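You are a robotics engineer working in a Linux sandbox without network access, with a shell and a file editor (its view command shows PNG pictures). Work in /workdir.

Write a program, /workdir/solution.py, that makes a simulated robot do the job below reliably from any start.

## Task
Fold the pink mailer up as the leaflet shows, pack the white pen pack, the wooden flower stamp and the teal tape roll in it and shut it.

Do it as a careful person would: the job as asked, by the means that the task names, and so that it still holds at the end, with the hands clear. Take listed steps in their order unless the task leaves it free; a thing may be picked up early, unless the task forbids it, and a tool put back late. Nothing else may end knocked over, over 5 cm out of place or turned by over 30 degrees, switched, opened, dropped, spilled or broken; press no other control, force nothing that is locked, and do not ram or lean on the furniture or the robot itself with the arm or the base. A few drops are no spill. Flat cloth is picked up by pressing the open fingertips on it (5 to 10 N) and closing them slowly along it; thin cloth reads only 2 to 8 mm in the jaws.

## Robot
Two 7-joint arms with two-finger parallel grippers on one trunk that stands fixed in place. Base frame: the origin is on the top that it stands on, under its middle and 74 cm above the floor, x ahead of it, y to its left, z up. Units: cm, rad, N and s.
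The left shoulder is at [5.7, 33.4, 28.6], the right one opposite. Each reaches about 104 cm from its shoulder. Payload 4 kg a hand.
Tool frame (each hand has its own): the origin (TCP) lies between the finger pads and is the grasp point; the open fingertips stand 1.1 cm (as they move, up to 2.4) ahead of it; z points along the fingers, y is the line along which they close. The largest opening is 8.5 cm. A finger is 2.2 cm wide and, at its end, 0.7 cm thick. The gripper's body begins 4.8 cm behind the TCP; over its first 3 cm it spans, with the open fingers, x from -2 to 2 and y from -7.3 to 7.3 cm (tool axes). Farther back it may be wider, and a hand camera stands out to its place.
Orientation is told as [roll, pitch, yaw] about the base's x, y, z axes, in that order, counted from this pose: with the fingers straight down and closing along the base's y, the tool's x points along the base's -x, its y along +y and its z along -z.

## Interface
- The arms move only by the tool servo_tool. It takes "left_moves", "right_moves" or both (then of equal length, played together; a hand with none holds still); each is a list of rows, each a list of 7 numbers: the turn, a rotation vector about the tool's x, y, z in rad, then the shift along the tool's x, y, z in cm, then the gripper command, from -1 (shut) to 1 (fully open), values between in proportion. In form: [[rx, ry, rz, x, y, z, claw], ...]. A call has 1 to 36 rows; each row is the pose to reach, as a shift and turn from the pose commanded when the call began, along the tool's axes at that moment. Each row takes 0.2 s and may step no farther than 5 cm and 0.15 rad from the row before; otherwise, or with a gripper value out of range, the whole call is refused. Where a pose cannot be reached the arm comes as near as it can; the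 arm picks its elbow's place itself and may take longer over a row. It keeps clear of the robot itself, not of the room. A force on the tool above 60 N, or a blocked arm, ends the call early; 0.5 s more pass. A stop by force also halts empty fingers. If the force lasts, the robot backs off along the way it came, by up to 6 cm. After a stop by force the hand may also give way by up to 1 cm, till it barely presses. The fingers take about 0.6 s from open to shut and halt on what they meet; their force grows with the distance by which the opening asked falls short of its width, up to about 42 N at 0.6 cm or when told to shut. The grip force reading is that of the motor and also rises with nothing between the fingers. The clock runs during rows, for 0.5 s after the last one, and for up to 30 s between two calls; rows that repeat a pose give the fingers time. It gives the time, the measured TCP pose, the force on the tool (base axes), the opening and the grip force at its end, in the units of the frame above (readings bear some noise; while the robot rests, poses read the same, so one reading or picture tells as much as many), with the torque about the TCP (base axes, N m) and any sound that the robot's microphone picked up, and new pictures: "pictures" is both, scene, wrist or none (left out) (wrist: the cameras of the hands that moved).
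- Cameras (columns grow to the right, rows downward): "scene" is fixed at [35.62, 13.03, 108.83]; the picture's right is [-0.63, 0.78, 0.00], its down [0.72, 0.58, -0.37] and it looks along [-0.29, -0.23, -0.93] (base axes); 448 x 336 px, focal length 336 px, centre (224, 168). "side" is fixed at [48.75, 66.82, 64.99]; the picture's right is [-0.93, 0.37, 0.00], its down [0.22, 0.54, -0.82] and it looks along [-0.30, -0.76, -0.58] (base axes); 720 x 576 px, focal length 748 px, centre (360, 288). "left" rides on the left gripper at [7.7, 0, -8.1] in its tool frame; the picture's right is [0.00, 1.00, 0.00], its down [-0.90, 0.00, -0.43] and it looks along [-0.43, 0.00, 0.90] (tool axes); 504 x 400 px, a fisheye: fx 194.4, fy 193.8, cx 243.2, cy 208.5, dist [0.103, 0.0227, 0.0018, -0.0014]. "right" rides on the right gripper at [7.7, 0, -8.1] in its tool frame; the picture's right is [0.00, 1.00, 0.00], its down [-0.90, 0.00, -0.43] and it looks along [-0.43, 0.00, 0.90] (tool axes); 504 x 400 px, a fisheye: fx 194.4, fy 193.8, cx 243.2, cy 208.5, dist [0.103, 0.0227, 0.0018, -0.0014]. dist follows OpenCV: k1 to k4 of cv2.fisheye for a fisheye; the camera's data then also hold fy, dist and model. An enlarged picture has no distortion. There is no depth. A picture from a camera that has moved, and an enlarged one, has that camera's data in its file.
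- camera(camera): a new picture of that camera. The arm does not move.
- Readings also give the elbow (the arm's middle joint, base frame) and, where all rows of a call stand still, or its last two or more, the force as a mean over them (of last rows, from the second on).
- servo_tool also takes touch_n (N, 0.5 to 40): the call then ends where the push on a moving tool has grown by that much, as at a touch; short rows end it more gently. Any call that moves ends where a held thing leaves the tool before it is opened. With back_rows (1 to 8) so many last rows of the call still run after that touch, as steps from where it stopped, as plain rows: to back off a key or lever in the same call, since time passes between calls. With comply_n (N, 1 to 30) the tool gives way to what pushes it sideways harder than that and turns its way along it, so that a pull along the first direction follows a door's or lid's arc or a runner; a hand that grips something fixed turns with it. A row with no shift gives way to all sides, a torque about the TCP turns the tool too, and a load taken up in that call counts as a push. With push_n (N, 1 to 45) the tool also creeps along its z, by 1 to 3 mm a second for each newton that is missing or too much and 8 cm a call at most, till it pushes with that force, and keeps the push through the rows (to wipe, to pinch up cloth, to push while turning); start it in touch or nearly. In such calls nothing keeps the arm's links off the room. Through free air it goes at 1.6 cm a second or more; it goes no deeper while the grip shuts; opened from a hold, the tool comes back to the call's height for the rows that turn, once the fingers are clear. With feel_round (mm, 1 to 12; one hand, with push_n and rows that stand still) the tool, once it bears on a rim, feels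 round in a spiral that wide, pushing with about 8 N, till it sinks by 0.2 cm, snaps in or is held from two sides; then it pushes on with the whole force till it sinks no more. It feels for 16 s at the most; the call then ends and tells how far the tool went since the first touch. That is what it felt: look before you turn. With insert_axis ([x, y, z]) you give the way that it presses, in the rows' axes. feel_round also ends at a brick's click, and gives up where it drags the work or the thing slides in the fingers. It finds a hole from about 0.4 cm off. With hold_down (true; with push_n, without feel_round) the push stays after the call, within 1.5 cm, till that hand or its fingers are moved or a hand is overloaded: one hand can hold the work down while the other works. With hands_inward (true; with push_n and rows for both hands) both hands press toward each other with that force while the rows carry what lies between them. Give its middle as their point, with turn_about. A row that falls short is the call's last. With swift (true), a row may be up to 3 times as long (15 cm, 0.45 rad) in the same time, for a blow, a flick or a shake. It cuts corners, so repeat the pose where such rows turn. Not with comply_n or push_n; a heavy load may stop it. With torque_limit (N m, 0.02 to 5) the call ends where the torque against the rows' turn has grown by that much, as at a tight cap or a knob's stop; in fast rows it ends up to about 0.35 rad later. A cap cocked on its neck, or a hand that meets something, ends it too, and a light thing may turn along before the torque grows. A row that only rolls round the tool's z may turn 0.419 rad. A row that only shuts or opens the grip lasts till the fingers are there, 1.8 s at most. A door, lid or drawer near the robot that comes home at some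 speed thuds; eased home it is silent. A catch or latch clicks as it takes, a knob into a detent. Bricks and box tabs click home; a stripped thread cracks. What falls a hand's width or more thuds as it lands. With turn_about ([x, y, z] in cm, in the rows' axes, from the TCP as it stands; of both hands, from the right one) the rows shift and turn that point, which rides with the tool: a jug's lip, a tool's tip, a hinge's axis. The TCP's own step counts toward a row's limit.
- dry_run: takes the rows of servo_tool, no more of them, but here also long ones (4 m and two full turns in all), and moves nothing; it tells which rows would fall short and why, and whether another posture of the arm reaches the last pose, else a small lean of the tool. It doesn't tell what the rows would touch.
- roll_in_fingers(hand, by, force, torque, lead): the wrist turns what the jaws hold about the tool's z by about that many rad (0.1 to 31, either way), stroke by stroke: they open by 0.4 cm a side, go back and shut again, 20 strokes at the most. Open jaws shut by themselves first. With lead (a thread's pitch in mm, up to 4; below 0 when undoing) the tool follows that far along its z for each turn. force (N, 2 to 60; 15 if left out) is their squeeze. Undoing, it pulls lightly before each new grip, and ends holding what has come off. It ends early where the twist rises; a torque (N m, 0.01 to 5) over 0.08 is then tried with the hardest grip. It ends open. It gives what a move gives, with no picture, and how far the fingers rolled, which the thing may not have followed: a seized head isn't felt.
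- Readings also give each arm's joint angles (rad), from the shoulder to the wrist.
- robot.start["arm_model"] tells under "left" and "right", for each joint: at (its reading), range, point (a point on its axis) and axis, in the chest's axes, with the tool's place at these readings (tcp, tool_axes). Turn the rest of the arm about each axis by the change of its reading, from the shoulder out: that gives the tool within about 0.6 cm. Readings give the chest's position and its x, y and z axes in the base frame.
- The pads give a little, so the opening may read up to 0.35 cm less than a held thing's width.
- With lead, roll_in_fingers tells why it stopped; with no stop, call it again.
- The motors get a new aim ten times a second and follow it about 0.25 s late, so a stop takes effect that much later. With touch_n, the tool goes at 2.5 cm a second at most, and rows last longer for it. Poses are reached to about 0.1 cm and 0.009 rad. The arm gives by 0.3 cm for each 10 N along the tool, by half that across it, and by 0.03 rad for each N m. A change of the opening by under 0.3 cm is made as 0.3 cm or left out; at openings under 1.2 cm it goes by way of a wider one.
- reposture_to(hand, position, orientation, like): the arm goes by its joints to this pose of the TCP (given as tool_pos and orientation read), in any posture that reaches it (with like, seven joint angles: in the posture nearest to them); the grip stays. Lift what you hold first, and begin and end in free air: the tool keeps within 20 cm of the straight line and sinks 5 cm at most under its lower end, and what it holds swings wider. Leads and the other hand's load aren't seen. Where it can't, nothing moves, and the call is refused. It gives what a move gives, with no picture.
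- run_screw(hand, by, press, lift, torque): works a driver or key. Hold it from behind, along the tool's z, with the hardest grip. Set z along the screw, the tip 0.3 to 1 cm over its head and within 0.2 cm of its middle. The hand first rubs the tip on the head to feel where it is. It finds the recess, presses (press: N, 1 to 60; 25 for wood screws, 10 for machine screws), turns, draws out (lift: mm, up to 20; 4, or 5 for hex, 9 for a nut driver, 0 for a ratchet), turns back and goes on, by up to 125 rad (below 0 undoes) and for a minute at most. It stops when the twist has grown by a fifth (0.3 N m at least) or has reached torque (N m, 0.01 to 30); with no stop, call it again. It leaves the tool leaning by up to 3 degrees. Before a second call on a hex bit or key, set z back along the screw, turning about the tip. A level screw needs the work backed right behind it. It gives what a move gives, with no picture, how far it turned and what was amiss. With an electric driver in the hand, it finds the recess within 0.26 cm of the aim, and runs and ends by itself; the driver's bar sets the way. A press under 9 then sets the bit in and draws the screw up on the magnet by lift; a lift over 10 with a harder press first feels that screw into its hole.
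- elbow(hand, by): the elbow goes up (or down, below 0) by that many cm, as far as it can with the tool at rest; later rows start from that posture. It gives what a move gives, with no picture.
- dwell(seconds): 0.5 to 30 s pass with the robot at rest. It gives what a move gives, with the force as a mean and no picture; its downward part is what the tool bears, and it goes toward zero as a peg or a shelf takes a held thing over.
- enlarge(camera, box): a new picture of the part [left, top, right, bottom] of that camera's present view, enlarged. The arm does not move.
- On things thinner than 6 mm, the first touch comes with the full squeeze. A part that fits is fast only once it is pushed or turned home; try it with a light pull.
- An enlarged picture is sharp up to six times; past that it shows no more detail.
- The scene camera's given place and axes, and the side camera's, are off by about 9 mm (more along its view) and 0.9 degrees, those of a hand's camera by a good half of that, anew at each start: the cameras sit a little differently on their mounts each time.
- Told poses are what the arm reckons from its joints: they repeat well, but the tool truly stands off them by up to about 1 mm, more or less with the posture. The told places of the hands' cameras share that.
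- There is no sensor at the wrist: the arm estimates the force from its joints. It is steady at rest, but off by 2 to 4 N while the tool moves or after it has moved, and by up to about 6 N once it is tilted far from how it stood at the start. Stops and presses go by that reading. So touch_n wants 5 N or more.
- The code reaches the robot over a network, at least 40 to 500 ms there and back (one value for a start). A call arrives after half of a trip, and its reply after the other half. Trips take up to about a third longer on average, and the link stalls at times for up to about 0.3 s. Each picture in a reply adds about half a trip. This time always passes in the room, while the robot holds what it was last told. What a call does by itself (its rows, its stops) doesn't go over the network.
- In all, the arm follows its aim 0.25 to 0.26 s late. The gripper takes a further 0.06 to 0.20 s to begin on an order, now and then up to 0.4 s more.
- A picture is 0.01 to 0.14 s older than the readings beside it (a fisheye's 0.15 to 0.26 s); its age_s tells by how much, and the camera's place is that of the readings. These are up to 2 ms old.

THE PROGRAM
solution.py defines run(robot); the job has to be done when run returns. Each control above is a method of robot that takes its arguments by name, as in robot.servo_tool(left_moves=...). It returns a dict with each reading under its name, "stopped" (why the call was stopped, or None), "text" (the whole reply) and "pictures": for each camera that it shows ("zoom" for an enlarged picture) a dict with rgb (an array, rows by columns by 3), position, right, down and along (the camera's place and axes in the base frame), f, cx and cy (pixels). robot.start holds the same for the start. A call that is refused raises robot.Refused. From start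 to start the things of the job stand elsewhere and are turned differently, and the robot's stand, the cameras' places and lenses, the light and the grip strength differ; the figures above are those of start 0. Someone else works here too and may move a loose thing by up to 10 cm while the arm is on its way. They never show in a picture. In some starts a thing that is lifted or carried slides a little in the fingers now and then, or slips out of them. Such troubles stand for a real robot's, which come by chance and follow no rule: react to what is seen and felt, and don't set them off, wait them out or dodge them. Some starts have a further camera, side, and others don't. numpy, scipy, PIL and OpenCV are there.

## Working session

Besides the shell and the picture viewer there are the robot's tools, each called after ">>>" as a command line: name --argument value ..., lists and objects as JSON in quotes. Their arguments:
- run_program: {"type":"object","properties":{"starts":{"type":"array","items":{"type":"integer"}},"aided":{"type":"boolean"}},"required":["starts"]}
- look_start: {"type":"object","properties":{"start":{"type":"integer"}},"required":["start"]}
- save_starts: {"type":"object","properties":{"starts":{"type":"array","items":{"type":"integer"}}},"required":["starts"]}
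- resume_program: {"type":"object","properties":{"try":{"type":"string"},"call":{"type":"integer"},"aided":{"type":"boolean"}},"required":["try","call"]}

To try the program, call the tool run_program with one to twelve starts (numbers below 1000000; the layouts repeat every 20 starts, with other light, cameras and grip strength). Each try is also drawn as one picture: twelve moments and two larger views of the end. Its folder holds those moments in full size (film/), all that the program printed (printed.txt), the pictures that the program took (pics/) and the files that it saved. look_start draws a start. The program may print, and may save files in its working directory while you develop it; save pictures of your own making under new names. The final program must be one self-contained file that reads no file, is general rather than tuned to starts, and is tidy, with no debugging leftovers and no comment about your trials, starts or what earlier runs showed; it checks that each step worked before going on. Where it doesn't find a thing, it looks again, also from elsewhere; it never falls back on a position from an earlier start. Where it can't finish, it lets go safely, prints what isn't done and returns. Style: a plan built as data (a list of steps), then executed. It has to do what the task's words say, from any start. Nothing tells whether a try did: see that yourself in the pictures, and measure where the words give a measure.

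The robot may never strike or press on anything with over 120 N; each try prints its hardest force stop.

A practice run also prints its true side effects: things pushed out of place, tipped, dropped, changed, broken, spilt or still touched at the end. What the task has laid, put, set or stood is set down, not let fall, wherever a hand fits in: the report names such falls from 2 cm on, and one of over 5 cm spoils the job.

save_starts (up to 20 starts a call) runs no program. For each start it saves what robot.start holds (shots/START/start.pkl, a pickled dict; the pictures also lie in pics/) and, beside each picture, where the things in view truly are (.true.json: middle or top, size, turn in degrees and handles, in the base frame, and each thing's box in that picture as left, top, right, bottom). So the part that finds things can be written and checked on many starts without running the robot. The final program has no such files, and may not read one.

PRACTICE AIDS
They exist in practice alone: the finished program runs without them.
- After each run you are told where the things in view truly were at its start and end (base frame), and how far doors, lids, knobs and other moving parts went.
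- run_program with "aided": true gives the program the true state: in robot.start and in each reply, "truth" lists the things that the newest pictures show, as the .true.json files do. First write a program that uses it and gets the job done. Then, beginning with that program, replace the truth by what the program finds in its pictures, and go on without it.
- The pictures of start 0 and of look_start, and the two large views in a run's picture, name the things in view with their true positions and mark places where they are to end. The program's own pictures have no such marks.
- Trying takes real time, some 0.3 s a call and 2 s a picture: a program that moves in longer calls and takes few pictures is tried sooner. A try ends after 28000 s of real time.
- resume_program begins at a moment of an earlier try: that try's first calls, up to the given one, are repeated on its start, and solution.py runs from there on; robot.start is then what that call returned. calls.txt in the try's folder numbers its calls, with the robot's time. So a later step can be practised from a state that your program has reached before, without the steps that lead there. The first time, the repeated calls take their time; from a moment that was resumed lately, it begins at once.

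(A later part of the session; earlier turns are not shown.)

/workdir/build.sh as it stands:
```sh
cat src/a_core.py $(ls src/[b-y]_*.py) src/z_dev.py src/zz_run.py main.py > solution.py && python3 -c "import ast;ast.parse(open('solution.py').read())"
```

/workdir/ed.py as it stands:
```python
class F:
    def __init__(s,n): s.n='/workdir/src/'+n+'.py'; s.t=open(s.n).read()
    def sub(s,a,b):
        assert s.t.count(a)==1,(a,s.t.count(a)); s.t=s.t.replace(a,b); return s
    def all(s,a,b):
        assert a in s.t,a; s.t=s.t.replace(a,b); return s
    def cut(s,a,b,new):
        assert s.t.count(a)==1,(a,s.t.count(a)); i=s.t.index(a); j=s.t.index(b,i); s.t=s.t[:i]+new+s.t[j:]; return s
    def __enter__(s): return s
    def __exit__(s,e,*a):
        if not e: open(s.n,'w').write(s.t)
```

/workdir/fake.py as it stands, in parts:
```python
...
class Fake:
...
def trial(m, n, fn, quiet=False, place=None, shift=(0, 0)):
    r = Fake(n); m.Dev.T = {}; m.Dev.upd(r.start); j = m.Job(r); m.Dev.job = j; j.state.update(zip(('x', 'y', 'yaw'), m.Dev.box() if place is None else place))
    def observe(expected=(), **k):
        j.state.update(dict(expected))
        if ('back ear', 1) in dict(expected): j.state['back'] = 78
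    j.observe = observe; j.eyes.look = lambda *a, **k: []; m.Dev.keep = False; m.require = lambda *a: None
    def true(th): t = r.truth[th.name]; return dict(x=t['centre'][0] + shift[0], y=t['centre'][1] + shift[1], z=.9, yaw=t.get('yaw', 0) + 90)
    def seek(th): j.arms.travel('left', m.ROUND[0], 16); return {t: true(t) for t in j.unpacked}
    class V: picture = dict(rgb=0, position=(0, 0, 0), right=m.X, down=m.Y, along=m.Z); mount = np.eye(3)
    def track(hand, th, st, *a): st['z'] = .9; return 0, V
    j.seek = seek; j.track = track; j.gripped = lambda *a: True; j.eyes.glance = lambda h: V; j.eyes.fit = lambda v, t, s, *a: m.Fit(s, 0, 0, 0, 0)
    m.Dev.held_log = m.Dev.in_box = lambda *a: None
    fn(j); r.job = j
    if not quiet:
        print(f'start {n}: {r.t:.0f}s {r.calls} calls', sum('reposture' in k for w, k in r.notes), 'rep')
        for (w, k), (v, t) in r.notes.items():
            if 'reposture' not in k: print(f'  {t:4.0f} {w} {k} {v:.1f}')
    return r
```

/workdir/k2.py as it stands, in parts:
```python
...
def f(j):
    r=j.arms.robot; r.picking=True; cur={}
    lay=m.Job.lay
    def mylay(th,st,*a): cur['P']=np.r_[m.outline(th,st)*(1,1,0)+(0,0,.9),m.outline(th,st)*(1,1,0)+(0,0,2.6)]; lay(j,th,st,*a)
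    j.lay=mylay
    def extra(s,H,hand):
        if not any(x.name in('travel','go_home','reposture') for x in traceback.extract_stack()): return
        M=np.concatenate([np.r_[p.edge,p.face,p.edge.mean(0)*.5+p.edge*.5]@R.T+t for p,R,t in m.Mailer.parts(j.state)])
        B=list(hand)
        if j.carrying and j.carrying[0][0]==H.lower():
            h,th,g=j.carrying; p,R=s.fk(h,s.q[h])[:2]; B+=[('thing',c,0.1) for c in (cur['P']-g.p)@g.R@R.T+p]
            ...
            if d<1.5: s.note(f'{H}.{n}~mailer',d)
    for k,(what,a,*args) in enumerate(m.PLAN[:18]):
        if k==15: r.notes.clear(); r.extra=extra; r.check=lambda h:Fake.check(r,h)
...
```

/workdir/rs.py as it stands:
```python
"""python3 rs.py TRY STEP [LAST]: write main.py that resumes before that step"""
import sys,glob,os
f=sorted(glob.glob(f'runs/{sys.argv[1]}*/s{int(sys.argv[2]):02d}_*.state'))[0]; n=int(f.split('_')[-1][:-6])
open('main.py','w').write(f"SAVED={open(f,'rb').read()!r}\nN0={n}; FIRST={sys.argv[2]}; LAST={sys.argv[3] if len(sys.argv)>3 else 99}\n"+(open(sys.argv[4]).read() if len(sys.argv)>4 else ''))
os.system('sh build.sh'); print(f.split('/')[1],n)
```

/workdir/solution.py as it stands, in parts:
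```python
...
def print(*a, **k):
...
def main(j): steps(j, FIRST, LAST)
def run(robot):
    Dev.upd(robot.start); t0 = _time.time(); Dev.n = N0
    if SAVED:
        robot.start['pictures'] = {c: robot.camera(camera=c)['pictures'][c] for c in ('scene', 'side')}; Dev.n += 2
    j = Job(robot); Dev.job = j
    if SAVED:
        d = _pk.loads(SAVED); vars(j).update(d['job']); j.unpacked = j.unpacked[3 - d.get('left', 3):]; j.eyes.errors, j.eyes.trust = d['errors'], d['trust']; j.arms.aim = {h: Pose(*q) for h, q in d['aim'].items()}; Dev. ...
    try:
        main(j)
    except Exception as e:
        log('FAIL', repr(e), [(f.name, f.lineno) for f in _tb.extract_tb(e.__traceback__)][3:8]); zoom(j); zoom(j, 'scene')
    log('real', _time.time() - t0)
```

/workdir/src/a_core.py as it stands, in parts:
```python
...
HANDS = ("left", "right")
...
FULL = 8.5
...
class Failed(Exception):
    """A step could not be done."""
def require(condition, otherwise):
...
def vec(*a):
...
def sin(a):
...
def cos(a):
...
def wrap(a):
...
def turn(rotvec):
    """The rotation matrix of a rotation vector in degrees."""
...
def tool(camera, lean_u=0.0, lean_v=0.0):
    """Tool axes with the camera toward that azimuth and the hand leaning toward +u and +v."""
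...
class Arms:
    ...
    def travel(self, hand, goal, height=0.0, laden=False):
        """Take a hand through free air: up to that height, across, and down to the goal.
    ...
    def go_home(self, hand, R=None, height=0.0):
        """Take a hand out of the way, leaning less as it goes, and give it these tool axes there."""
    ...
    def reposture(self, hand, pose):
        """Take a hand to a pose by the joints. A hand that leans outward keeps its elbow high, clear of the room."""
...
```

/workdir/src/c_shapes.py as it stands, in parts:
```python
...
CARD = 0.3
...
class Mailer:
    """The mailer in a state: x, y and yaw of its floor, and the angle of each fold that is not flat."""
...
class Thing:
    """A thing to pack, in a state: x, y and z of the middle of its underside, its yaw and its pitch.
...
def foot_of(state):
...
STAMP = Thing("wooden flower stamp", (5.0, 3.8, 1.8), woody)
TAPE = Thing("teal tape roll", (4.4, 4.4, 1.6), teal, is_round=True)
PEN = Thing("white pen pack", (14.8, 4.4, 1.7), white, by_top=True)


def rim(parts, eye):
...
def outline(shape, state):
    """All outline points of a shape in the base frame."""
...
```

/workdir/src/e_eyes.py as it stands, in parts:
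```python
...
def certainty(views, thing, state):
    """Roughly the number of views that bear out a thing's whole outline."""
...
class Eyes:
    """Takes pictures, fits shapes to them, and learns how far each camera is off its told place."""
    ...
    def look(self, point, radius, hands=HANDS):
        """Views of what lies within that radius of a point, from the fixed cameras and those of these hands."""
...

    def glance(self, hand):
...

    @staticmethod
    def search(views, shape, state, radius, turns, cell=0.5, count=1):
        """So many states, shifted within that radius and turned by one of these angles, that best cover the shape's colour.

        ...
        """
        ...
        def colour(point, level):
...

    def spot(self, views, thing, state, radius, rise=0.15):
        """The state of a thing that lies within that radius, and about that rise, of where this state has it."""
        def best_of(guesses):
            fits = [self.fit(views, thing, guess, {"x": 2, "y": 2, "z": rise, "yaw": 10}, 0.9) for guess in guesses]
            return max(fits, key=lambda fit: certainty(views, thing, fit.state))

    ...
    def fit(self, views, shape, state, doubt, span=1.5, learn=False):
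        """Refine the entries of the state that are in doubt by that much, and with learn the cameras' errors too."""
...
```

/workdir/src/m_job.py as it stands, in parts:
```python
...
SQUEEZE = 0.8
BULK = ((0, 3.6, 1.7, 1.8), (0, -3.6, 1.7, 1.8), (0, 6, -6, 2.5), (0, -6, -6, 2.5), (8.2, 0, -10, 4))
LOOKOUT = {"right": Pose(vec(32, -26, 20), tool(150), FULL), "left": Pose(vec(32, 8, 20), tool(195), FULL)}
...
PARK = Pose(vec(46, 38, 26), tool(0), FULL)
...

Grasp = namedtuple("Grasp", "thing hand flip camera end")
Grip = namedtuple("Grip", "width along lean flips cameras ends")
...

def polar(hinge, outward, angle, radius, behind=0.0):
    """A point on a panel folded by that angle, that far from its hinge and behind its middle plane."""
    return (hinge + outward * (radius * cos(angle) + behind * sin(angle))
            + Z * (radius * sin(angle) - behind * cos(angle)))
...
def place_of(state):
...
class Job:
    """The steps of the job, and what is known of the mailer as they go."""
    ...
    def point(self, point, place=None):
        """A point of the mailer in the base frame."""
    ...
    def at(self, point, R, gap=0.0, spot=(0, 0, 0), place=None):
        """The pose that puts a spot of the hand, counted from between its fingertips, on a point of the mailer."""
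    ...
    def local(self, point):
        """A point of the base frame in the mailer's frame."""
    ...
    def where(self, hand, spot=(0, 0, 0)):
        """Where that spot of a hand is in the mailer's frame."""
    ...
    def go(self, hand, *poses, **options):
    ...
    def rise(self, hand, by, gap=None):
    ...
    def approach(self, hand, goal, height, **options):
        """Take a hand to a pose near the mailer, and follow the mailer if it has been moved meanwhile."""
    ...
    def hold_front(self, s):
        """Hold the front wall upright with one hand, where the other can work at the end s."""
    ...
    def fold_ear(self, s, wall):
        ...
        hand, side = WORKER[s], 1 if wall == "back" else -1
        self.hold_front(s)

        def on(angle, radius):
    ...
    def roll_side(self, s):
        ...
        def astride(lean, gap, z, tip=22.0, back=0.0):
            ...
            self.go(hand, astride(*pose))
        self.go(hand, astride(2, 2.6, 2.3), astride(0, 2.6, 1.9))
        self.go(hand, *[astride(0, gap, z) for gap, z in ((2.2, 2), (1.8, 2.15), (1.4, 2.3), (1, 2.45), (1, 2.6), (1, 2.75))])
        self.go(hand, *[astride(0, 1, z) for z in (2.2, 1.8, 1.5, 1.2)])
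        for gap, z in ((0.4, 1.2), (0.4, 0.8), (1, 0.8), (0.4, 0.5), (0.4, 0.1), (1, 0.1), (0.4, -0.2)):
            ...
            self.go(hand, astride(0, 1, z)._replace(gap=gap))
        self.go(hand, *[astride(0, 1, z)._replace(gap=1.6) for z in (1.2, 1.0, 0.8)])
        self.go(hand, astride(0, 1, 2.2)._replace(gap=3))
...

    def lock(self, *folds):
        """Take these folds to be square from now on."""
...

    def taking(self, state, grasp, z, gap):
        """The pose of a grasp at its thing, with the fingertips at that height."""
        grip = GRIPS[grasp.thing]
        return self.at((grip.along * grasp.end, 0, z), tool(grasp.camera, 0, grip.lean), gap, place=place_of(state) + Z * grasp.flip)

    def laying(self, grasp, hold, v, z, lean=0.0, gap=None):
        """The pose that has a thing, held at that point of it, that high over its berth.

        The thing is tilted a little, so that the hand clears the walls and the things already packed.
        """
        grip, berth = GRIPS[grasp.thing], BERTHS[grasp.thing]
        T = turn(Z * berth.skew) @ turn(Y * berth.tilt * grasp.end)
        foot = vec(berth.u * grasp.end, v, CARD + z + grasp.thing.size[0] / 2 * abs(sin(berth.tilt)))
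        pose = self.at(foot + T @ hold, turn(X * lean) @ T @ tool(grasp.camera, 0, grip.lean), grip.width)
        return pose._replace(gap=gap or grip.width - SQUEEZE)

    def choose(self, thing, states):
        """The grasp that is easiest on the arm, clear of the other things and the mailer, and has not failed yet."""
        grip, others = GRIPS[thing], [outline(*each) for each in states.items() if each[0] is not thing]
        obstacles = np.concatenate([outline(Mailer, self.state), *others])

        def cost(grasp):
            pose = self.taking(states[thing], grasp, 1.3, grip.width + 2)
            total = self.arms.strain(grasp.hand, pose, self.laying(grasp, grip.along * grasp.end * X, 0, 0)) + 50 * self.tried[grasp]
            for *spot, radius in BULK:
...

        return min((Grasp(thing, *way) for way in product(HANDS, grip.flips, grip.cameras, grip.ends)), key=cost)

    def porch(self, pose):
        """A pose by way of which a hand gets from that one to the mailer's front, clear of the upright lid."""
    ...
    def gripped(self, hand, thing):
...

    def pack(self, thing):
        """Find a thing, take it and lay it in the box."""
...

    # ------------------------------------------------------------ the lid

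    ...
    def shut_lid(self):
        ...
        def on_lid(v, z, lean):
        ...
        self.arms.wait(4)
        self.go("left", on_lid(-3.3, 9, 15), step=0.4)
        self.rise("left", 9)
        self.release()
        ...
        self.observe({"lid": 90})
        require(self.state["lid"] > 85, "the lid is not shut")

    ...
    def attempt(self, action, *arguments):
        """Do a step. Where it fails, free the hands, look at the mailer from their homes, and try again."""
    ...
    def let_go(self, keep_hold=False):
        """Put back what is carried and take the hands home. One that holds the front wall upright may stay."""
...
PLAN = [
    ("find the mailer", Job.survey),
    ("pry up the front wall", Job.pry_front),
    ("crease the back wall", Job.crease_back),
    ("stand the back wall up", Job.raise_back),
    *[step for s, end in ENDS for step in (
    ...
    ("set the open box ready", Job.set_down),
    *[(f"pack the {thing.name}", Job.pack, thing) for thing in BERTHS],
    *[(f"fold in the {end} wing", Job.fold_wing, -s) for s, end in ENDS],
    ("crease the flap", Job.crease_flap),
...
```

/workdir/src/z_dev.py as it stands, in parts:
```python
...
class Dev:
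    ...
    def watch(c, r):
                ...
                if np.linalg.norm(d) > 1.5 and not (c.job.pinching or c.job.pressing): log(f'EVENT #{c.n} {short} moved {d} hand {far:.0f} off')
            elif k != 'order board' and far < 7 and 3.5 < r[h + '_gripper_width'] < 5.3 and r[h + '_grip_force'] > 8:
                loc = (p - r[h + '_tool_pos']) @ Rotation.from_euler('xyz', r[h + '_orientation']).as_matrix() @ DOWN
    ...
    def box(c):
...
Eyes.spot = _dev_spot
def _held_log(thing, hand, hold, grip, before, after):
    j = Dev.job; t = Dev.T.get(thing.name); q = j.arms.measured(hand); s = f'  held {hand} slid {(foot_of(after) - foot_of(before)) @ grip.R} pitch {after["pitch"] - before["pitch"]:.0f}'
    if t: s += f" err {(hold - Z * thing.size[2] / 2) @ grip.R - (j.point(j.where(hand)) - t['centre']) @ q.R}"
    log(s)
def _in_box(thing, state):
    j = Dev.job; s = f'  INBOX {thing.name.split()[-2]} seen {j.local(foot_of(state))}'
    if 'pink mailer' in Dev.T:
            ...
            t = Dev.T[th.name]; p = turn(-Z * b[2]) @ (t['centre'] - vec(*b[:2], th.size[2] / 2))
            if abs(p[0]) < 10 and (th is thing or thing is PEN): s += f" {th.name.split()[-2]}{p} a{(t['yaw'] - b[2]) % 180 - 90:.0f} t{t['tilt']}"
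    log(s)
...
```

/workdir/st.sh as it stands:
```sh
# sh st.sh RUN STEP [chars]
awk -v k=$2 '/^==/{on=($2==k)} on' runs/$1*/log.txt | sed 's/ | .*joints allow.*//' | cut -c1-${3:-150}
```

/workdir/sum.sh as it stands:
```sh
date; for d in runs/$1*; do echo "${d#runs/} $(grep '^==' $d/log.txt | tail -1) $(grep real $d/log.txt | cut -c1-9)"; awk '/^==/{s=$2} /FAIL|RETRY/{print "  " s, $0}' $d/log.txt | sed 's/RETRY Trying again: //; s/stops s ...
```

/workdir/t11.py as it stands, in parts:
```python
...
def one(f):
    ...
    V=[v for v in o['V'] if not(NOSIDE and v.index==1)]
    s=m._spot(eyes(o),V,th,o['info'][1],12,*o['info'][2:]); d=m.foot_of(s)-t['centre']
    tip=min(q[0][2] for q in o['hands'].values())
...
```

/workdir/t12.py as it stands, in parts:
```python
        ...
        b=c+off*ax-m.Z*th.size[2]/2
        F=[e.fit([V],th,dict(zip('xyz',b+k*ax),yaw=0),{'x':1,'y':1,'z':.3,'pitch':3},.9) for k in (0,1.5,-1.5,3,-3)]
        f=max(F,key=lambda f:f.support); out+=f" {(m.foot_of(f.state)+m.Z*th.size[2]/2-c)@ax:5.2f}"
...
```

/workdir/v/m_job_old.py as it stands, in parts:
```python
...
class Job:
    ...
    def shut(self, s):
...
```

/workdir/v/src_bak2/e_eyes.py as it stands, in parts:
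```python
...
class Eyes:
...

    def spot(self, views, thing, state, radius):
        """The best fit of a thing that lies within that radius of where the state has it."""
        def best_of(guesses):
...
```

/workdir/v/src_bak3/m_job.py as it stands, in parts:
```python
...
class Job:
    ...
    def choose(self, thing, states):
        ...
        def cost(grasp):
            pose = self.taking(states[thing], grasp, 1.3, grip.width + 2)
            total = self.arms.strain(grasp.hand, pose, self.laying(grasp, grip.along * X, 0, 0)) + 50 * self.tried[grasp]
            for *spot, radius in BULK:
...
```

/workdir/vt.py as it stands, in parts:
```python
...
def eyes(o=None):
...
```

```bash
cd /workdir && sed -e 's/F=\[e.fit(\[V\],th,/F=[e.fit([V],m.Thing("",th.size,lambda *c:-m.Mailer.colour(*c),th is m.TAPE),/' t12.py > t13.py; python3 t13.py 059,062 | sort -k2,2 -s | awk '{printf "%s%s", $0, (NR%2?" || ":"\n")}'
```

```text
300 flo 0   0.64  0.66  0.60 z-0.42 p-1 [20, 20, 20, 0, 8] || 302 flo -0   0.88  0.93  0.91 z-0.40 p0 [20, 20, 19, 0, 11]
303 flo 0   0.57  0.56  0.55 z-0.50 p-0 [21, 3, 21, 0, 10] || 310 flo 0   0.77  0.81  0.73 z-0.50 p-0 [20, 20, 20, 0, 12]
311 flo -0   0.85  0.83  0.74 z-0.41 p-1 [18, 19, 3, 1, 8] || 313 flo 0   0.70  0.73  0.67 z-0.54 p0 [20, 0, 20, 0, 9]
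315 flo 0   0.82  0.87  0.77 z-0.54 p1 [20, 20, 20, 0, 6] || 317 flo -0   0.99  0.93  0.92 z-0.45 p-0 [19, 21, 3, 1, 8]
318 flo 0   0.75  0.78  0.71 z-0.49 p1 [21, 21, 21, 0, 7] || 319 flo 0   0.67  0.70  0.64 z-0.46 p-0 [20, 20, 20, 0, 8]
320 flo 0   0.83  0.84  0.80 z-0.34 p0 [20, 20, 20, 0, 9] || 300 pen -5  -0.01  0.99 -2.50 z-0.04 p1 [33, 33, 33, 29, 33]
302 pen 5  -0.21 -0.21 -0.21 z-0.19 p0 [52, 41, 37, 42, 34] || 310 pen -5  -0.20  0.16 -0.11 z-0.03 p0 [42, 42, 43, 28, 39]
311 pen -5   0.00  5.06 -1.00 z-0.01 p-0 [3, 3, 3, 3, 2] || 313 pen 7  -0.02  0.97  0.48 z-0.14 p1 [48, 46, 45, 46, 43]
315 pen 6  -0.15 -0.15 -0.15 z 0.03 p0 [56, 46, 43, 44, 37] || 316 pen -6  -0.09 -0.04 -0.14 z 0.04 p1 [39, 32, 29, 35, 30]
317 pen -6  -0.14 -0.16 -0.19 z 0.01 p0 [38, 32, 29, 32, 30] || 318 pen 6   2.34  2.38 -1.01 z-0.11 p0 [40, 42, 39, 41, 35]
319 pen -6  -0.06 -0.02 -0.04 z-0.05 p1 [39, 30, 30, 30, 30] || 320 pen -6   0.04  0.09 -0.01 z 0.13 p1 [40, 31, 31, 31, 31]
300 tap 0  -0.36 -0.34 -0.38 z 0.28 p-0 [20, 20, 20, 1, 4] || 302 tap -0  -0.10 -0.08 -0.11 z 0.20 p1 [21, 21, 21, 1, 4]
303 tap 0  -0.06 -0.04 -0.09 z 0.16 p-0 [20, 20, 20, 2, 4] || 310 tap 0  -0.36 -0.34 -0.37 z 0.28 p1 [21, 21, 21, 0, 4]
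313 tap 0  -0.50 -0.48 -0.52 z 0.20 p-0 [20, 20, 20, 2, 5] || 315 tap -0  -0.32 -0.30 -0.34 z 0.31 p-0 [21, 21, 21, 1, 4]
317 tap -0  -0.24 -0.23 -0.26 z 0.28 p0 [21, 21, 1, 2, 4] || 318 tap -0  -0.35 -0.33 -0.36 z 0.16 p0 [22, 22, 22, 2, 2]
319 tap 0  -0.34 -0.32 -0.35 z 0.12 p0 [21, 21, 21, 2, 4] || 320 tap 0  -0.34 -0.32 -0.35 z 0.27 p0 [21, 21, 21, 2, 5]
```

```bash
cd /workdir && cp v/src_bak3/e_eyes.py src/e_eyes.py && python3 - <<'E'
from ed import F
with F('c_shapes') as f:
    f.sub("""white, by_top=True)
""","""white, by_top=True)
PEN_OVER_BOX = Thing(PEN.name, PEN.size, lambda *rgb: -Mailer.colour(*rgb))
""")
with F('m_job') as f:
    f.cut('Grasp = namedtuple','\n\ndef polar','''Grasp = namedtuple("Grasp", "thing hand flip way")
Grip = namedtuple("Grip", "width along axes flips held play")
Berth = namedtuple("Berth", "u v tilt lean ways")
GRIPS = {PEN: Grip(4.4, 3.5, tool(0, 15), (0, 180), PEN_OVER_BOX, 2.2),
         STAMP: Grip(5.0, 0, tool(270, 0, -15), (0, 180), STAMP, 1.2),
         TAPE: Grip(4.4, 0, tool(270, 0, -15), range(0, 360, 15), TAPE, 1.2)}
BERTHS = {PEN: Berth(0, -1.5, -15, 9, (0, 180)), STAMP: Berth(3.3, 2.8, -14, 0, [0]), TAPE: Berth(-3.5, 2.6, 13, 0, [0])}
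''')
    f.cut('    def taking(','    def choose(','''    def taking(self, state, grasp, z, gap):
        """The pose of a grasp at its thing, with the fingertips at that height."""
        grip = GRIPS[grasp.thing]
        return self.at((grip.along, 0, z), grip.axes, gap, place=place_of(state) + Z * grasp.flip)

    def laying(self, grasp, hold, v, z, lean=0.0, gap=None):
        """The pose that has a thing, held at that point of it, that high over its berth.

        The thing is tilted, so that one end of it comes down on the floor while the hand clears the walls.
        """
        grip, berth = GRIPS[grasp.thing], BERTHS[grasp.thing]
        T = turn(Z * grasp.way) @ turn(Y * berth.tilt)
        foot = vec(berth.u, v, CARD + z + grasp.thing.size[0] / 2 * abs(sin(berth.tilt)))
        pose = self.at(foot + T @ hold, turn(X * lean) @ T @ grip.axes, grip.width)
        return pose._replace(gap=gap or grip.width - SQUEEZE)

''')
    f.sub("grip.along * grasp.end * X","grip.along * X")
    f.sub("product(HANDS, grip.flips, grip.cameras, grip.ends)), key","product(HANDS, grip.flips, BERTHS[thing].ways)), key")
    f.sub("Grasp(thing, *way) for way in","Grasp(thing, *how) for how in")
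    f.cut('    def track(','    def taking(','''    def track(self, hand, thing, state, least=0.25):
        """Measure a thing anew, with a hand near it. Gives how far it has moved."""
        views = self.eyes.look(foot_of(state), 16, [hand])
        new = self.eyes.spot(views, thing, state, 12)
        require(certainty(views, thing, new) >= least, f"the {thing.name} is not where it was")
        new["yaw"] = state["yaw"] + wrap(2 * (new["yaw"] - state["yaw"])) / 2 * (len(thing.turns) > 1)
        moved = np.abs(outline(thing, new) - outline(thing, state))[:, :2].max()
        state.update(new)
        return moved

''')
    f.sub("state, least=0.25)","state)"); f.sub(">= least,","> 0.25,")
    f.cut('    def pack(','    # ------------------------------------------------------------ the lid','''    def is_packed(self, state):
        return (np.abs(self.local(foot_of(state))[:2]) < (8, 4.5)).all()

    def pack(self, thing):
        """Find a thing, take it and lay it in the box."""
        states = self.seek(thing)
        state, berth = states[thing], BERTHS[thing]
        if not self.is_packed(state):
            grasp = self.choose(thing, states)
            self.tried[grasp] += 1
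            if grasp.hand == "right":
                self.arms.reposture("left", PARK)
            self.pick(thing, state, grasp)
            self.lay(thing, state, grasp)
            state.update(zip(("x", "y", "z", "yaw"), (*self.point((berth.u, berth.v, CARD)), self.state["yaw"])))
            self.track(grasp.hand, thing, state)
            require(self.is_packed(state), f"the {thing.name} is not in the box")
            self.arms.go_home(grasp.hand)
        self.unpacked.remove(thing)

    def pick(self, thing, state, grasp):
        """Close in on a thing by stages, anew wherever it is seen to have moved, and grip it."""
        hand, width = grasp.hand, GRIPS[thing].width
        above = self.taking(state, grasp, 7.5, FULL)
        self.arms.go_home(hand, above.R)
        for pose in (self.porch(above), above):
            self.arms.travel(hand, pose, 15)
        for _ in range(4):
            self.track(hand, thing, state)
            self.arms.travel(hand, self.taking(state, grasp, 3.9, width + 2))
            if self.track(hand, thing, state) < 0.7:
                self.go(hand, self.taking(state, grasp, 3.3, width + 2))
                self.go(hand, self.taking(state, grasp, 0.2, width + 2), touch_n=7, step=0.3)
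                ground = self.where(hand)[2] - 1.1 * abs(above.R[2, 0])
                if ground < 1.4:
                    state["z"] = ground
                    grip = self.taking(state, grasp, ground + 0.55, width)
                    self.go(hand, grip._replace(gap=width + 2))
                    self.go(hand, grip._replace(gap=width - SQUEEZE))
                    if self.gripped(hand, thing):
                        return
                    self.rise(hand, 0, width + 2)
            self.rise(hand, 7.5 - self.where(hand)[2])
        raise Failed(f"the {thing.name} is not in the fingers")

    def lay(self, thing, state, grasp):
        """Carry the gripped thing over the box, see how it sits in the fingers, and set it down in its berth."""
        hand, berth, grip = grasp.hand, BERTHS[thing], self.arms.aim[grasp.hand]
        axes, across = turn(Z * (state["yaw"] + grasp.flip)), np.cross(grip.R[:, 1], Z)

        def over(*place):
            return self.laying(grasp, (across * (hold @ across) + Z * hold[2]) @ axes, *place)

        hold, self.carrying = self.point(self.where(hand)) - foot_of(state), (hand, thing, grip)
        view = self.eyes.glance(hand)
        self.go(hand, grip._replace(p=grip.p + 3 * Z), step=1, laden=True)
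        self.observe()
        for pose in (self.porch(grip), over(-8, 9, berth.lean), over(-1, 9, berth.lean)):
            self.arms.travel(hand, pose, pose.p[2], laden=True)
        self.observe()
        view.picture = {**view.picture, "rgb": self.eyes.glance(hand).picture["rgb"]}
        slid = self.eyes.shift(view, GRIPS[thing].held, state, across)
        hold = hold - across * (slid - np.clip(slid, -0.25, 0.25))
        Dev.held_log(thing, hand, hold, grip, slid)
        require(abs(slid) < GRIPS[thing].play, f"the {thing.name} sits badly in the fingers")
        entry = max(berth.v - 0.5, -0.6)
        self.go(hand, over(entry, 7, berth.lean), over(entry, 3.6, berth.lean), over(berth.v, 2.4), laden=True)
        require(self.gripped(hand, thing), f"the {thing.name} has slipped out")
        self.go(hand, over(berth.v, -0.1), touch_n=12, step=0.3, laden=True)
        gap, self.carrying = GRIPS[thing].width + 0.6, None
        self.rise(hand, 0, gap)
        q = self.arms.aim[hand]
        way_out = [over(v, z, berth.lean, gap) for v, z in ((max(berth.v - 1, -0.6), 4), (-1, 9), (-3, 10))]
        self.go(hand, q._replace(p=q.p - 2.5 * q.R[:, 2]), *way_out)
        self.observe()
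        Dev.in_box(thing)

    def make_room(self):
        """Push the pen pack toward the front wall with spread fingers, and leave a gap there for the flap."""
        def on(v, z):
            return self.at((0, v, z), tool(270, 0, -15), 5)

        self.approach("left", lambda: on(0.5, 9.5), 14)
        self.go("left", on(2, 6), on(3, 3))
        require(not self.go("left", on(3.1, 1.1), touch_n=8, step=0.5), "there is no room behind the pen pack")
        self.go("left", on(1.6, 1.1), on(1.6, 1.1), on(2.5, 1.3), step=0.3)
        self.go("left", on(2, 5), on(0, 11))
        self.observe()
        state = dict(zip(("x", "y", "z", "yaw"), (*self.point((0, -2, CARD)), self.state["yaw"])))
        Dev.in_box(PEN)
        require(self.track("left", PEN, state) < 1.5, "the pen pack lies askew")

''')
    f.sub("""    *[(f"pack the {thing.name}", Job.pack, thing) for thing in BERTHS],
""","""    ("pack the white pen pack", Job.pack, PEN),
    ("make room beside the pen pack", Job.make_room),
    ("pack the wooden flower stamp", Job.pack, STAMP),
    ("pack the teal tape roll", Job.pack, TAPE),
""")
    f.cut("""        self.go(hand, *[astride(0, 1, z)._replace(gap=1.6)""","    def lock(","""        if "click" in self.arms.heard:
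            self.lock("front", "back", *[(name, s) for name in ("outer", "front ear", "back ear")])
        self.go(hand, *[astride(0, 1, z)._replace(gap=1.6) for z in (1.2, 1.0, 0.8)])
        self.go(hand, astride(0, 1, 2.2)._replace(gap=3))
        self.rise(hand, 8)
        self.observe({("outer", s): 89.5})
        require(("outer", s) in self.locked, "the wall's tab has not clicked home")

""")
    f.sub("""        self.go(hand, astride(2, 2.6, 2.3), astride(0, 2.6, 1.9))
""","""        self.go(hand, astride(2, 2.6, 2.3), astride(0, 2.6, 1.9))
        self.lock(("top", s), ("inner", s))
""")
    f.sub("""        self.hold_front(s)
        self.arms.heard, creased""","""        if ("outer", s) in self.locked:
            return
        self.hold_front(s)
        self.arms.heard, creased""")
with F('e_eyes') as f:
    f.sub('state, radius, rise=0.15):','state, radius):')
    f.sub("within that radius, and about that rise, of where","within that radius of where")
    f.sub('"z": rise,','"z": 0.15,')
    f.sub('''    @staticmethod
    def sweep(''','''    def shift(self, view, thing, state, direction):
        """How far along that direction a thing is from where this state has it."""
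        guesses = [{**state, **dict(zip("xyz", foot_of(state) + by * direction))} for by in (0, 1.5, -1.5, 3, -3)]
        fits = [self.fit([view], thing, guess, {"x": 1, "y": 1, "z": 0.3, "pitch": 3}, 0.9) for guess in guesses]
        shifts = vec(*[(foot_of(fit.state) - foot_of(state)) @ direction for fit in fits])
        worth = vec(*[fit.support for fit in fits]) - np.abs(shifts)
        require(worth.max() > len(thing.plate.edge) / 4, f"the {thing.name} is not to be seen in the fingers")
        return shifts[worth.argmax()]

    @staticmethod
    def sweep(''')
with F('z_dev') as f:
    f.sub("grip, before, after):","grip, slid):")
    f.sub("""slid {(foot_of(after) - foot_of(before)) @ grip.R} pitch {after["pitch"] - before["pitch"]:.0f}'""","""slid {slid:.2f}'""")
    f.sub("def _in_box(thing, state):","def _in_box(thing):")
    f.sub(" seen {j.local(foot_of(state))}'","'")
    f.sub("(th is thing or thing is PEN)","(th is thing or thing is TAPE)")
    f.sub("far < 7 and 3.5","far < 7 and c.job.carrying and c.job.carrying[1].name == k and 3.5")
E
python3 - <<'E'
t=open('/workdir/fake.py').read()
t=t.replace("st['z'] = .9; return 0, V","st['z'] = .9; return 0").replace("j.seek = seek;","j.seek = seek; j.eyes.shift = lambda *a: 0;")
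open('/workdir/fake.py','w').write(t)
E
sed -i 's/m.PLAN\[:18\]/m.PLAN[:19]/' k2.py; sed -i "s/,12,\*o\['info'\]\[2:\])/,12)/" t11.py
sh build.sh; (python3 k2.py $(seq 0 19) > v/k2.txt &  python3 k1.py 30 $(seq 0 19) > v/k1.txt; wait); cat v/k2.txt; tail -n +7 v/k1.txt;  python3 rs.py 062_start311 15
```

```text
('pack:1029 pick:1043', 'R.knuckle~.base') {'0': 0.9}
('pack:1029 pick:1043', 'L.upper~R.white') {'14': 0.8}
('pack:1029 pick:1043', 'R.white~.base') {'14': 0.4}
('pack:1030 lay:1075', 'R.knuckle~.base') {'14': 1.0}
('pack:1030 lay:1075', 'L.upper~R.white') {'14': 0.9}
('pack:1030 lay:1075', 'R.white~.base') {'14': 0.6}
['rrl0', 'rll0', 'lll0', 'rrl0', 'rll0', 'rll0', 'rll0', 'rll0', 'rrl0', 'rll0', 'rll0', 'rll0', 'lll0', 'rll0', 'rll0', 'lll0', 'rll0', 'rll0', 'lll0', 'rll0']
('pack', 'R.white~.base') {'14': 0.4}
['rrl', 'rll', 'lll', 'rrl', 'rll', 'rll', 'rll', 'rll', 'rrl', 'rll', 'rll', 'rll', 'lll', 'rll', 'rll', 'lll', 'rll', 'rll', 'lll', 'rll']
062_start311 230
```

```bash
cd /workdir && python3 - <<'E'
from ed import F
with F('m_job') as f:
    f.sub("(8.2, 0, -10, 4))","(8.2, 0, -10, 4), (3, 0, -18, 8))")
    f.sub("""        obstacles = np.concatenate([outline(Mailer, self.state), *others])
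""","""        posts = [top + 7 * vec(cos(a), sin(a), 0) for top in (12 * Z, *self.arms.shoulder.values()) for a in range(0, 360, 10)]
        obstacles = np.concatenate([outline(Mailer, self.state), posts, *others])
""")
    f.sub("clear of the other things and the mailer, and has not failed yet","clear of what stands near, and has not failed yet")
E
: > main.py; sh build.sh; python3 k2.py $(seq 0 19);  python3 rs.py 062_start311 15
```

```text
('pack:1030 pick:1044', 'R.knuckle~.base') {'0': 0.9}
['rrl0', 'rll0', 'lll0', 'rrl0', 'rll0', 'rll0', 'rll0', 'rll0', 'rrl0', 'rll0', 'rll0', 'rll0', 'lll0', 'rll0', 'rll0', 'lll0', 'rll0', 'rll0', 'lll0', 'rll0']
062_start311 230
```

>>> resume_program --try "062_start311" --call 230 --aided true

```text
start 311: the program ran to its end; ended at 711 s after 239 calls; force stops 0; side effects: white pen pack was let fall 2 cm into its place; picture: runs/063_start311/film.png
truly, at the start (base frame, cm): pink mailer middle [20.1, -20.8, 0.2], turned 69.0 degrees; white pen pack middle [8.3, 15.1, 1.8], turned 96.0 degrees; pink mailer inside top [19.7, -20.7, 0.3], turned 69.0 degrees; wooden flower stamp middle [21.3, 14.5, 1.8], turned -174.0 degrees; teal tape roll middle [28.5, 18.9, 1.7], turned 96.0 degrees; pink mailer right front ear middle [32.2, -13.3, 0.2], turned to -0.0 degrees (shut 90.0, open 0.0); pink mailer front wall middle [28.3, -23.9, 0.2], turned to -0.0 degrees (shut 90.0, open 0.0); pink mailer right inner wall middle [27.5, -1.3, 0.2], turned to 0.0 degrees (shut 90.0, open 0.0); pink mailer left front ear middle [24.2, -34.4, 0.2], turned to -0.0 degrees (shut 90.0, open 0.0); pink mailer right outer wall middle [24.7, -8.7, 0.2], turned to -0.0 degrees (shut 90.0, open 0.0); pink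 mailer right wall top middle [26.1, -4.9, 0.2], turned to 0.0 degrees (shut 90.0, open 0.0); order board middle [16.3, 16.0, 0.5], turned 96.0 degrees
truly, at the end (base frame, cm): pink mailer middle [26.0, -7.9, 0.2], turned 104.0 degrees; white pen pack middle [28.0, -7.3, 1.2], turned -166.0 degrees; wooden flower stamp middle [22.6, -5.2, 1.2], turned -165.0 degrees; teal tape roll middle [24.5, -11.8, 1.1], turned 88.0 degrees; pink mailer right wall top middle [23.9, 0.9, 7.5], turned to 84.6 degrees (shut 90.0, open 0.0); pink mailer right front ear middle [26.7, 1.6, 3.7], turned to 89.5 degrees (shut 90.0, open 0.0); pink mailer right lid wing middle [23.9, 0.1, 4.6], turned to 89.2 degrees (shut 90.0, open 0.0); pink mailer right outer wall middle [23.8, 1.2, 3.8], turned to 89.6 degrees (shut 90.0, open 0.0); pink mailer right inner wall middle [24.0, 0.5, 4.0], turned to 94.8 degrees (shut 90.0, open 0.0); pink mailer left wall top middle [28.2, -16.7, 7.4], turned to 91.2 degrees (shut 90.0, open 0.0); pink mailer lid middle [26.0, -7.9, 7.3], turned to 90.7 degrees (shut 90.0, open 0.0); pink mailer front wall middle [31.1, -6.7, 3.8], turned to 89.3 degrees (shut 90.0, open 0.0); pink mailer tuck flap middle [30.8, -6.7, 3.9], turned to 89.0 degrees (shut 90.0, open 0.0); order board middle [16.3, 16.0, 0.5], turned 96.0 degrees; pink mailer left outer wall middle [28.3, -17.0, 3.8], turned to 89.6 degrees (shut 90.0, open 0.0); pink mailer left lid wing middle [27.8, -15.9, 4.6], turned to 89.3 degrees (shut 90.0, open 0.0)
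truly, parts that move: pink mailer right front ear turns from 90 (shut) to 0 (open) degrees: -0 at the start, -0 to 158.1 on the way, 89.5 at the end; pink mailer front wall turns from 90 (shut) to 0 (open) degrees: -0 at the start, -5.8 to 90.6 on the way, 89.3 at the end; pink mailer right inner wall turns from 90 (shut) to 0 (open) degrees: 0 at the start, 0 to 109.9 on the way, 94.8 at the end; pink mailer left front ear turns from 90 (shut) to 0 (open) degrees: -0 at the start, -0.1 to 153.6 on the way, 89.5 at the end; pink mailer right outer wall turns from 90 (shut) to 0 (open) degrees: -0 at the start, -0 to 90.4 on the way, 89.6 at the end; pink mailer right wall top turns from 90 (shut) to 0 (open) degrees: 0 at the start, 0 to 95.1 on the way, 84.6 at the end; pink mailer left outer wall turns from 90 (shut) to 0 (open) degrees: -0 at the start, -0 to 90.3 on the way, 89.6 at the end; pink mailer left wall top turns from 90 (shut) to 0 (open) degrees: 0 at the start, 0 to 99.3 on the way, 91.2 at the end
```

```bash
cd /workdir && sh sum.sh 063; sh st.sh 063 15 110 | tail -14;  sh st.sh 063 16 110; grep 'INBOX\|  held' runs/063*/log.txt | tail -4; sh st.sh 063 22 130 | tail -9
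```

```text
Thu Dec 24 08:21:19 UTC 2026
063_start311 == END 469 real 525.
#253 439s R(27.5,11.4,1.3|4.3) F(0,0,0) d(0.1,-0.1,-0|0) 
#255 441s R(27.5,11.3,4.3|4.3) F(-0,-1,-0) d(0.1,-0.1,-0|0) 
  see#259 n=341 0.5s err(0.02,0.01,-0.0)
  see#266 n=341 0.5s err(0.01,0.01,-0.1)
  held right slid -0.05 err [0.04 0.13 0.08]
#268 456s R(3.1,-1.4,5.5|4.3) F(1,1,-1) d(-0.0,-0.1,0|1) low=90 riw=94
#269 459s R(3.1,-1.5,3.7|4.3) F(-1,0,1) d(0.1,-0.1,0|0) fw=90 l=-2 >> stopped in row 9 (right hand): the force
EVENT #270 pen let go [ 0.   0.4 -2. ] to z 1.2 yaw 2 tilt 0 hand 5 off
#270 460s R(3.1,-1.5,3.8|5.0) F(1,0,-1) d(0.0,-0.5,0|0) fw=89 lwt=91 l=-4 rwt=85
#271 462s R(3.3,-3.0,13.5|5.0) F(0,0,0) d(0.1,-0.4,0|0) l=-3
  see#275 n=352 0.5s err(-0.02,-0.07,0.3)
  INBOX pen pen[ 0.09 -1.02  0.35] a1 t0
  spot#278 pen r12 c=1.0 err(0.1,0.1,0.1,1)
#279 468s R(-23.1,-14.7,18.1|5.0) F(-0,-1,-0) d(0.1,-0.0,-0|0) lbe=90 lfe=90 riw- row-
== 16 make room beside the pen pack #279 468s
  see#284 n=424 0.5s err(-0.03,-0.06,0.0)
#285 474s L(0.1,3.0,2.8|5.0) F(-2,-1,2) d(0.1,-0.0,-0|0) rfe=90 riw=94 row=90 lfe-
#286 476s L(0.1,3.0,0.9|5.0) F(-1,-1,3) d(-0.0,-0.0,-0|0) 
EVENT #287 pen moved [1.1 0.1 0. ] to z 1.2 yaw -1 tilt 0 hand 4 off
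#287 479s L(0.0,2.4,1.1|5.0) F(-2,-2,2) d(0.1,-0.0,-0|0) 
#288 480s L(0.0,-0.0,10.9|5.0) F(-0,-1,2) d(0.1,-0.0,-0|0) lbe- low- rfe-
  see#292 n=429 0.5s err(-0.07,-0.06,-0.0)
  INBOX pen pen[ 0.08 -2.02  0.35] a-0 t0
  spot#295 pen r12 c=0.4 err(0.0,0.0,-0.0,0)
  held left slid 0.19 err [ 0.15 -0.03  0.01]
  INBOX flower flower[3.22 2.77 0.3 ] a1 t0
  held left slid -0.02 err [ 0.21 -0.09 -0.08]
  INBOX tape pen[ 0.08 -2.02  0.35] a-0 t0 flower[3.42 2.75 0.3 ] a1 t0 tape[-3.55  2.5   0.3 ] a75 t0
#458 696s L(1.7,-5.7,6.9|5.0) F(-2,-1,5) d(0.1,-0.2,-1|0) l=91 tf=89
#459 700s L(1.7,-5.7,6.9|5.0) F(-3,-2,5) R(-9.7,-0.4,7.3|7.4) F(-0,-1,29) d(0.1,-0.2,-1|0) 
#460 702s L(1.7,-5.7,8.4|5.0) F(-1,-1,1) d(0.1,-0.2,-1|0) 
#461 704s L(1.8,-5.8,17.4|5.0) F(-2,-1,1) d(0.1,-0.2,-1|0) bw=91 riw-
#462 705s R(-9.6,-0.3,8.6|6.1) F(-0,-1,1) d(0.1,-0.2,-1|0)  >> stopped in row 1 (right hand): the held thing left the tool; the co
#463 706s R(-9.7,-0.4,9.8|7.0) F(-0,-1,-1) d(0.1,-0.2,-1|0) 
#464 707s L(17.5,-10.4,20.0|5.0) F(-3,-1,3) d(0.1,-0.2,-1|0) riw=95 rfe-
#465 709s R(-27.2,-11.5,18.6|7.0) F(0,-1,-0) d(0.1,-0.2,-1|0) rfe=90 row=90 bw- liw- llw-
  see#469 n=514 1.5s err(0.01,-0.08,0.2) l=93~0/91
```

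```bash
cd /workdir && python3 - <<'E'
from ed import F
with F('m_job') as f:
    f.sub("Grip(4.4, 3.5, tool(0, 15)","Grip(4.4, 4.5, tool(0, 13)")
    f.sub("Berth(0, -1.5, -15, 9","Berth(0, -1.5, -13, 9")
    f.sub("ground + 0.55","ground + 0.7")
    f.sub("on(1.6, 1.1), on(1.6, 1.1)","on(1.7, 1.1), on(1.7, 1.1)")
    f.sub("""        self.go("left", on_lid(-3.3, 9, 15), step=0.4)
""","""        went_home = self.where("left")[2] < 7.25
        self.go("left", on_lid(-3.3, 9, 15), step=0.4)
""")
    f.sub("""require(self.state["lid"] > 85,""","""require(went_home and self.state["lid"] > 80,""")
open('src/n_run.py.final','w').write('''

def run(robot):
    job = Job(robot)
    for k, (what, action, *arguments) in enumerate(PLAN):
        try:
            job.attempt(action, *arguments)
        except Failed as why:
            print(f"Could not {what}: {why}. Not done: {'; '.join(step[0] for step in PLAN[k:])}.")
            with suppress(Failed):
                job.let_go()
            return
    print("The mailer is folded, packed and shut.")
''')
open('final.sh','w').write('cat src/a_core.py src/c_shapes.py src/e_eyes.py src/m_job.py src/n_run.py.final > solution.py; sed -i "/^ *Dev\\./d" solution.py; python3 -m pyflakes solution.py 2>/dev/null; python3 -c "import solution"; wc -l solution.py\n')
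open('noside.py','w').write('''_ei = Eyes.__init__
def _ns(self, arms): _ei(self, arms); self.fixed.pop('side', None)
Eyes.__init__ = _ns
''')
E
sh final.sh; cp noside.py main.py; sh build.sh; python3 k1.py 30 0 2 14 | tail -3; for d in runs/059* runs/062*; do ls $d/pics | grep -c side; done | tr '\n' ' '
```

```text
1261 solution.py
('hold_front', 'R joint6') {'0': 5.0, '2': 4.9, '14': 4.9}
('pry_front', 'L.camera~R.body') {'2': 0.4}
['rrl', 'lll', 'rll']
2 4 4 4 4 4 4 4 4 2 4 4 2 4 2 4 2 2 2 2 
```

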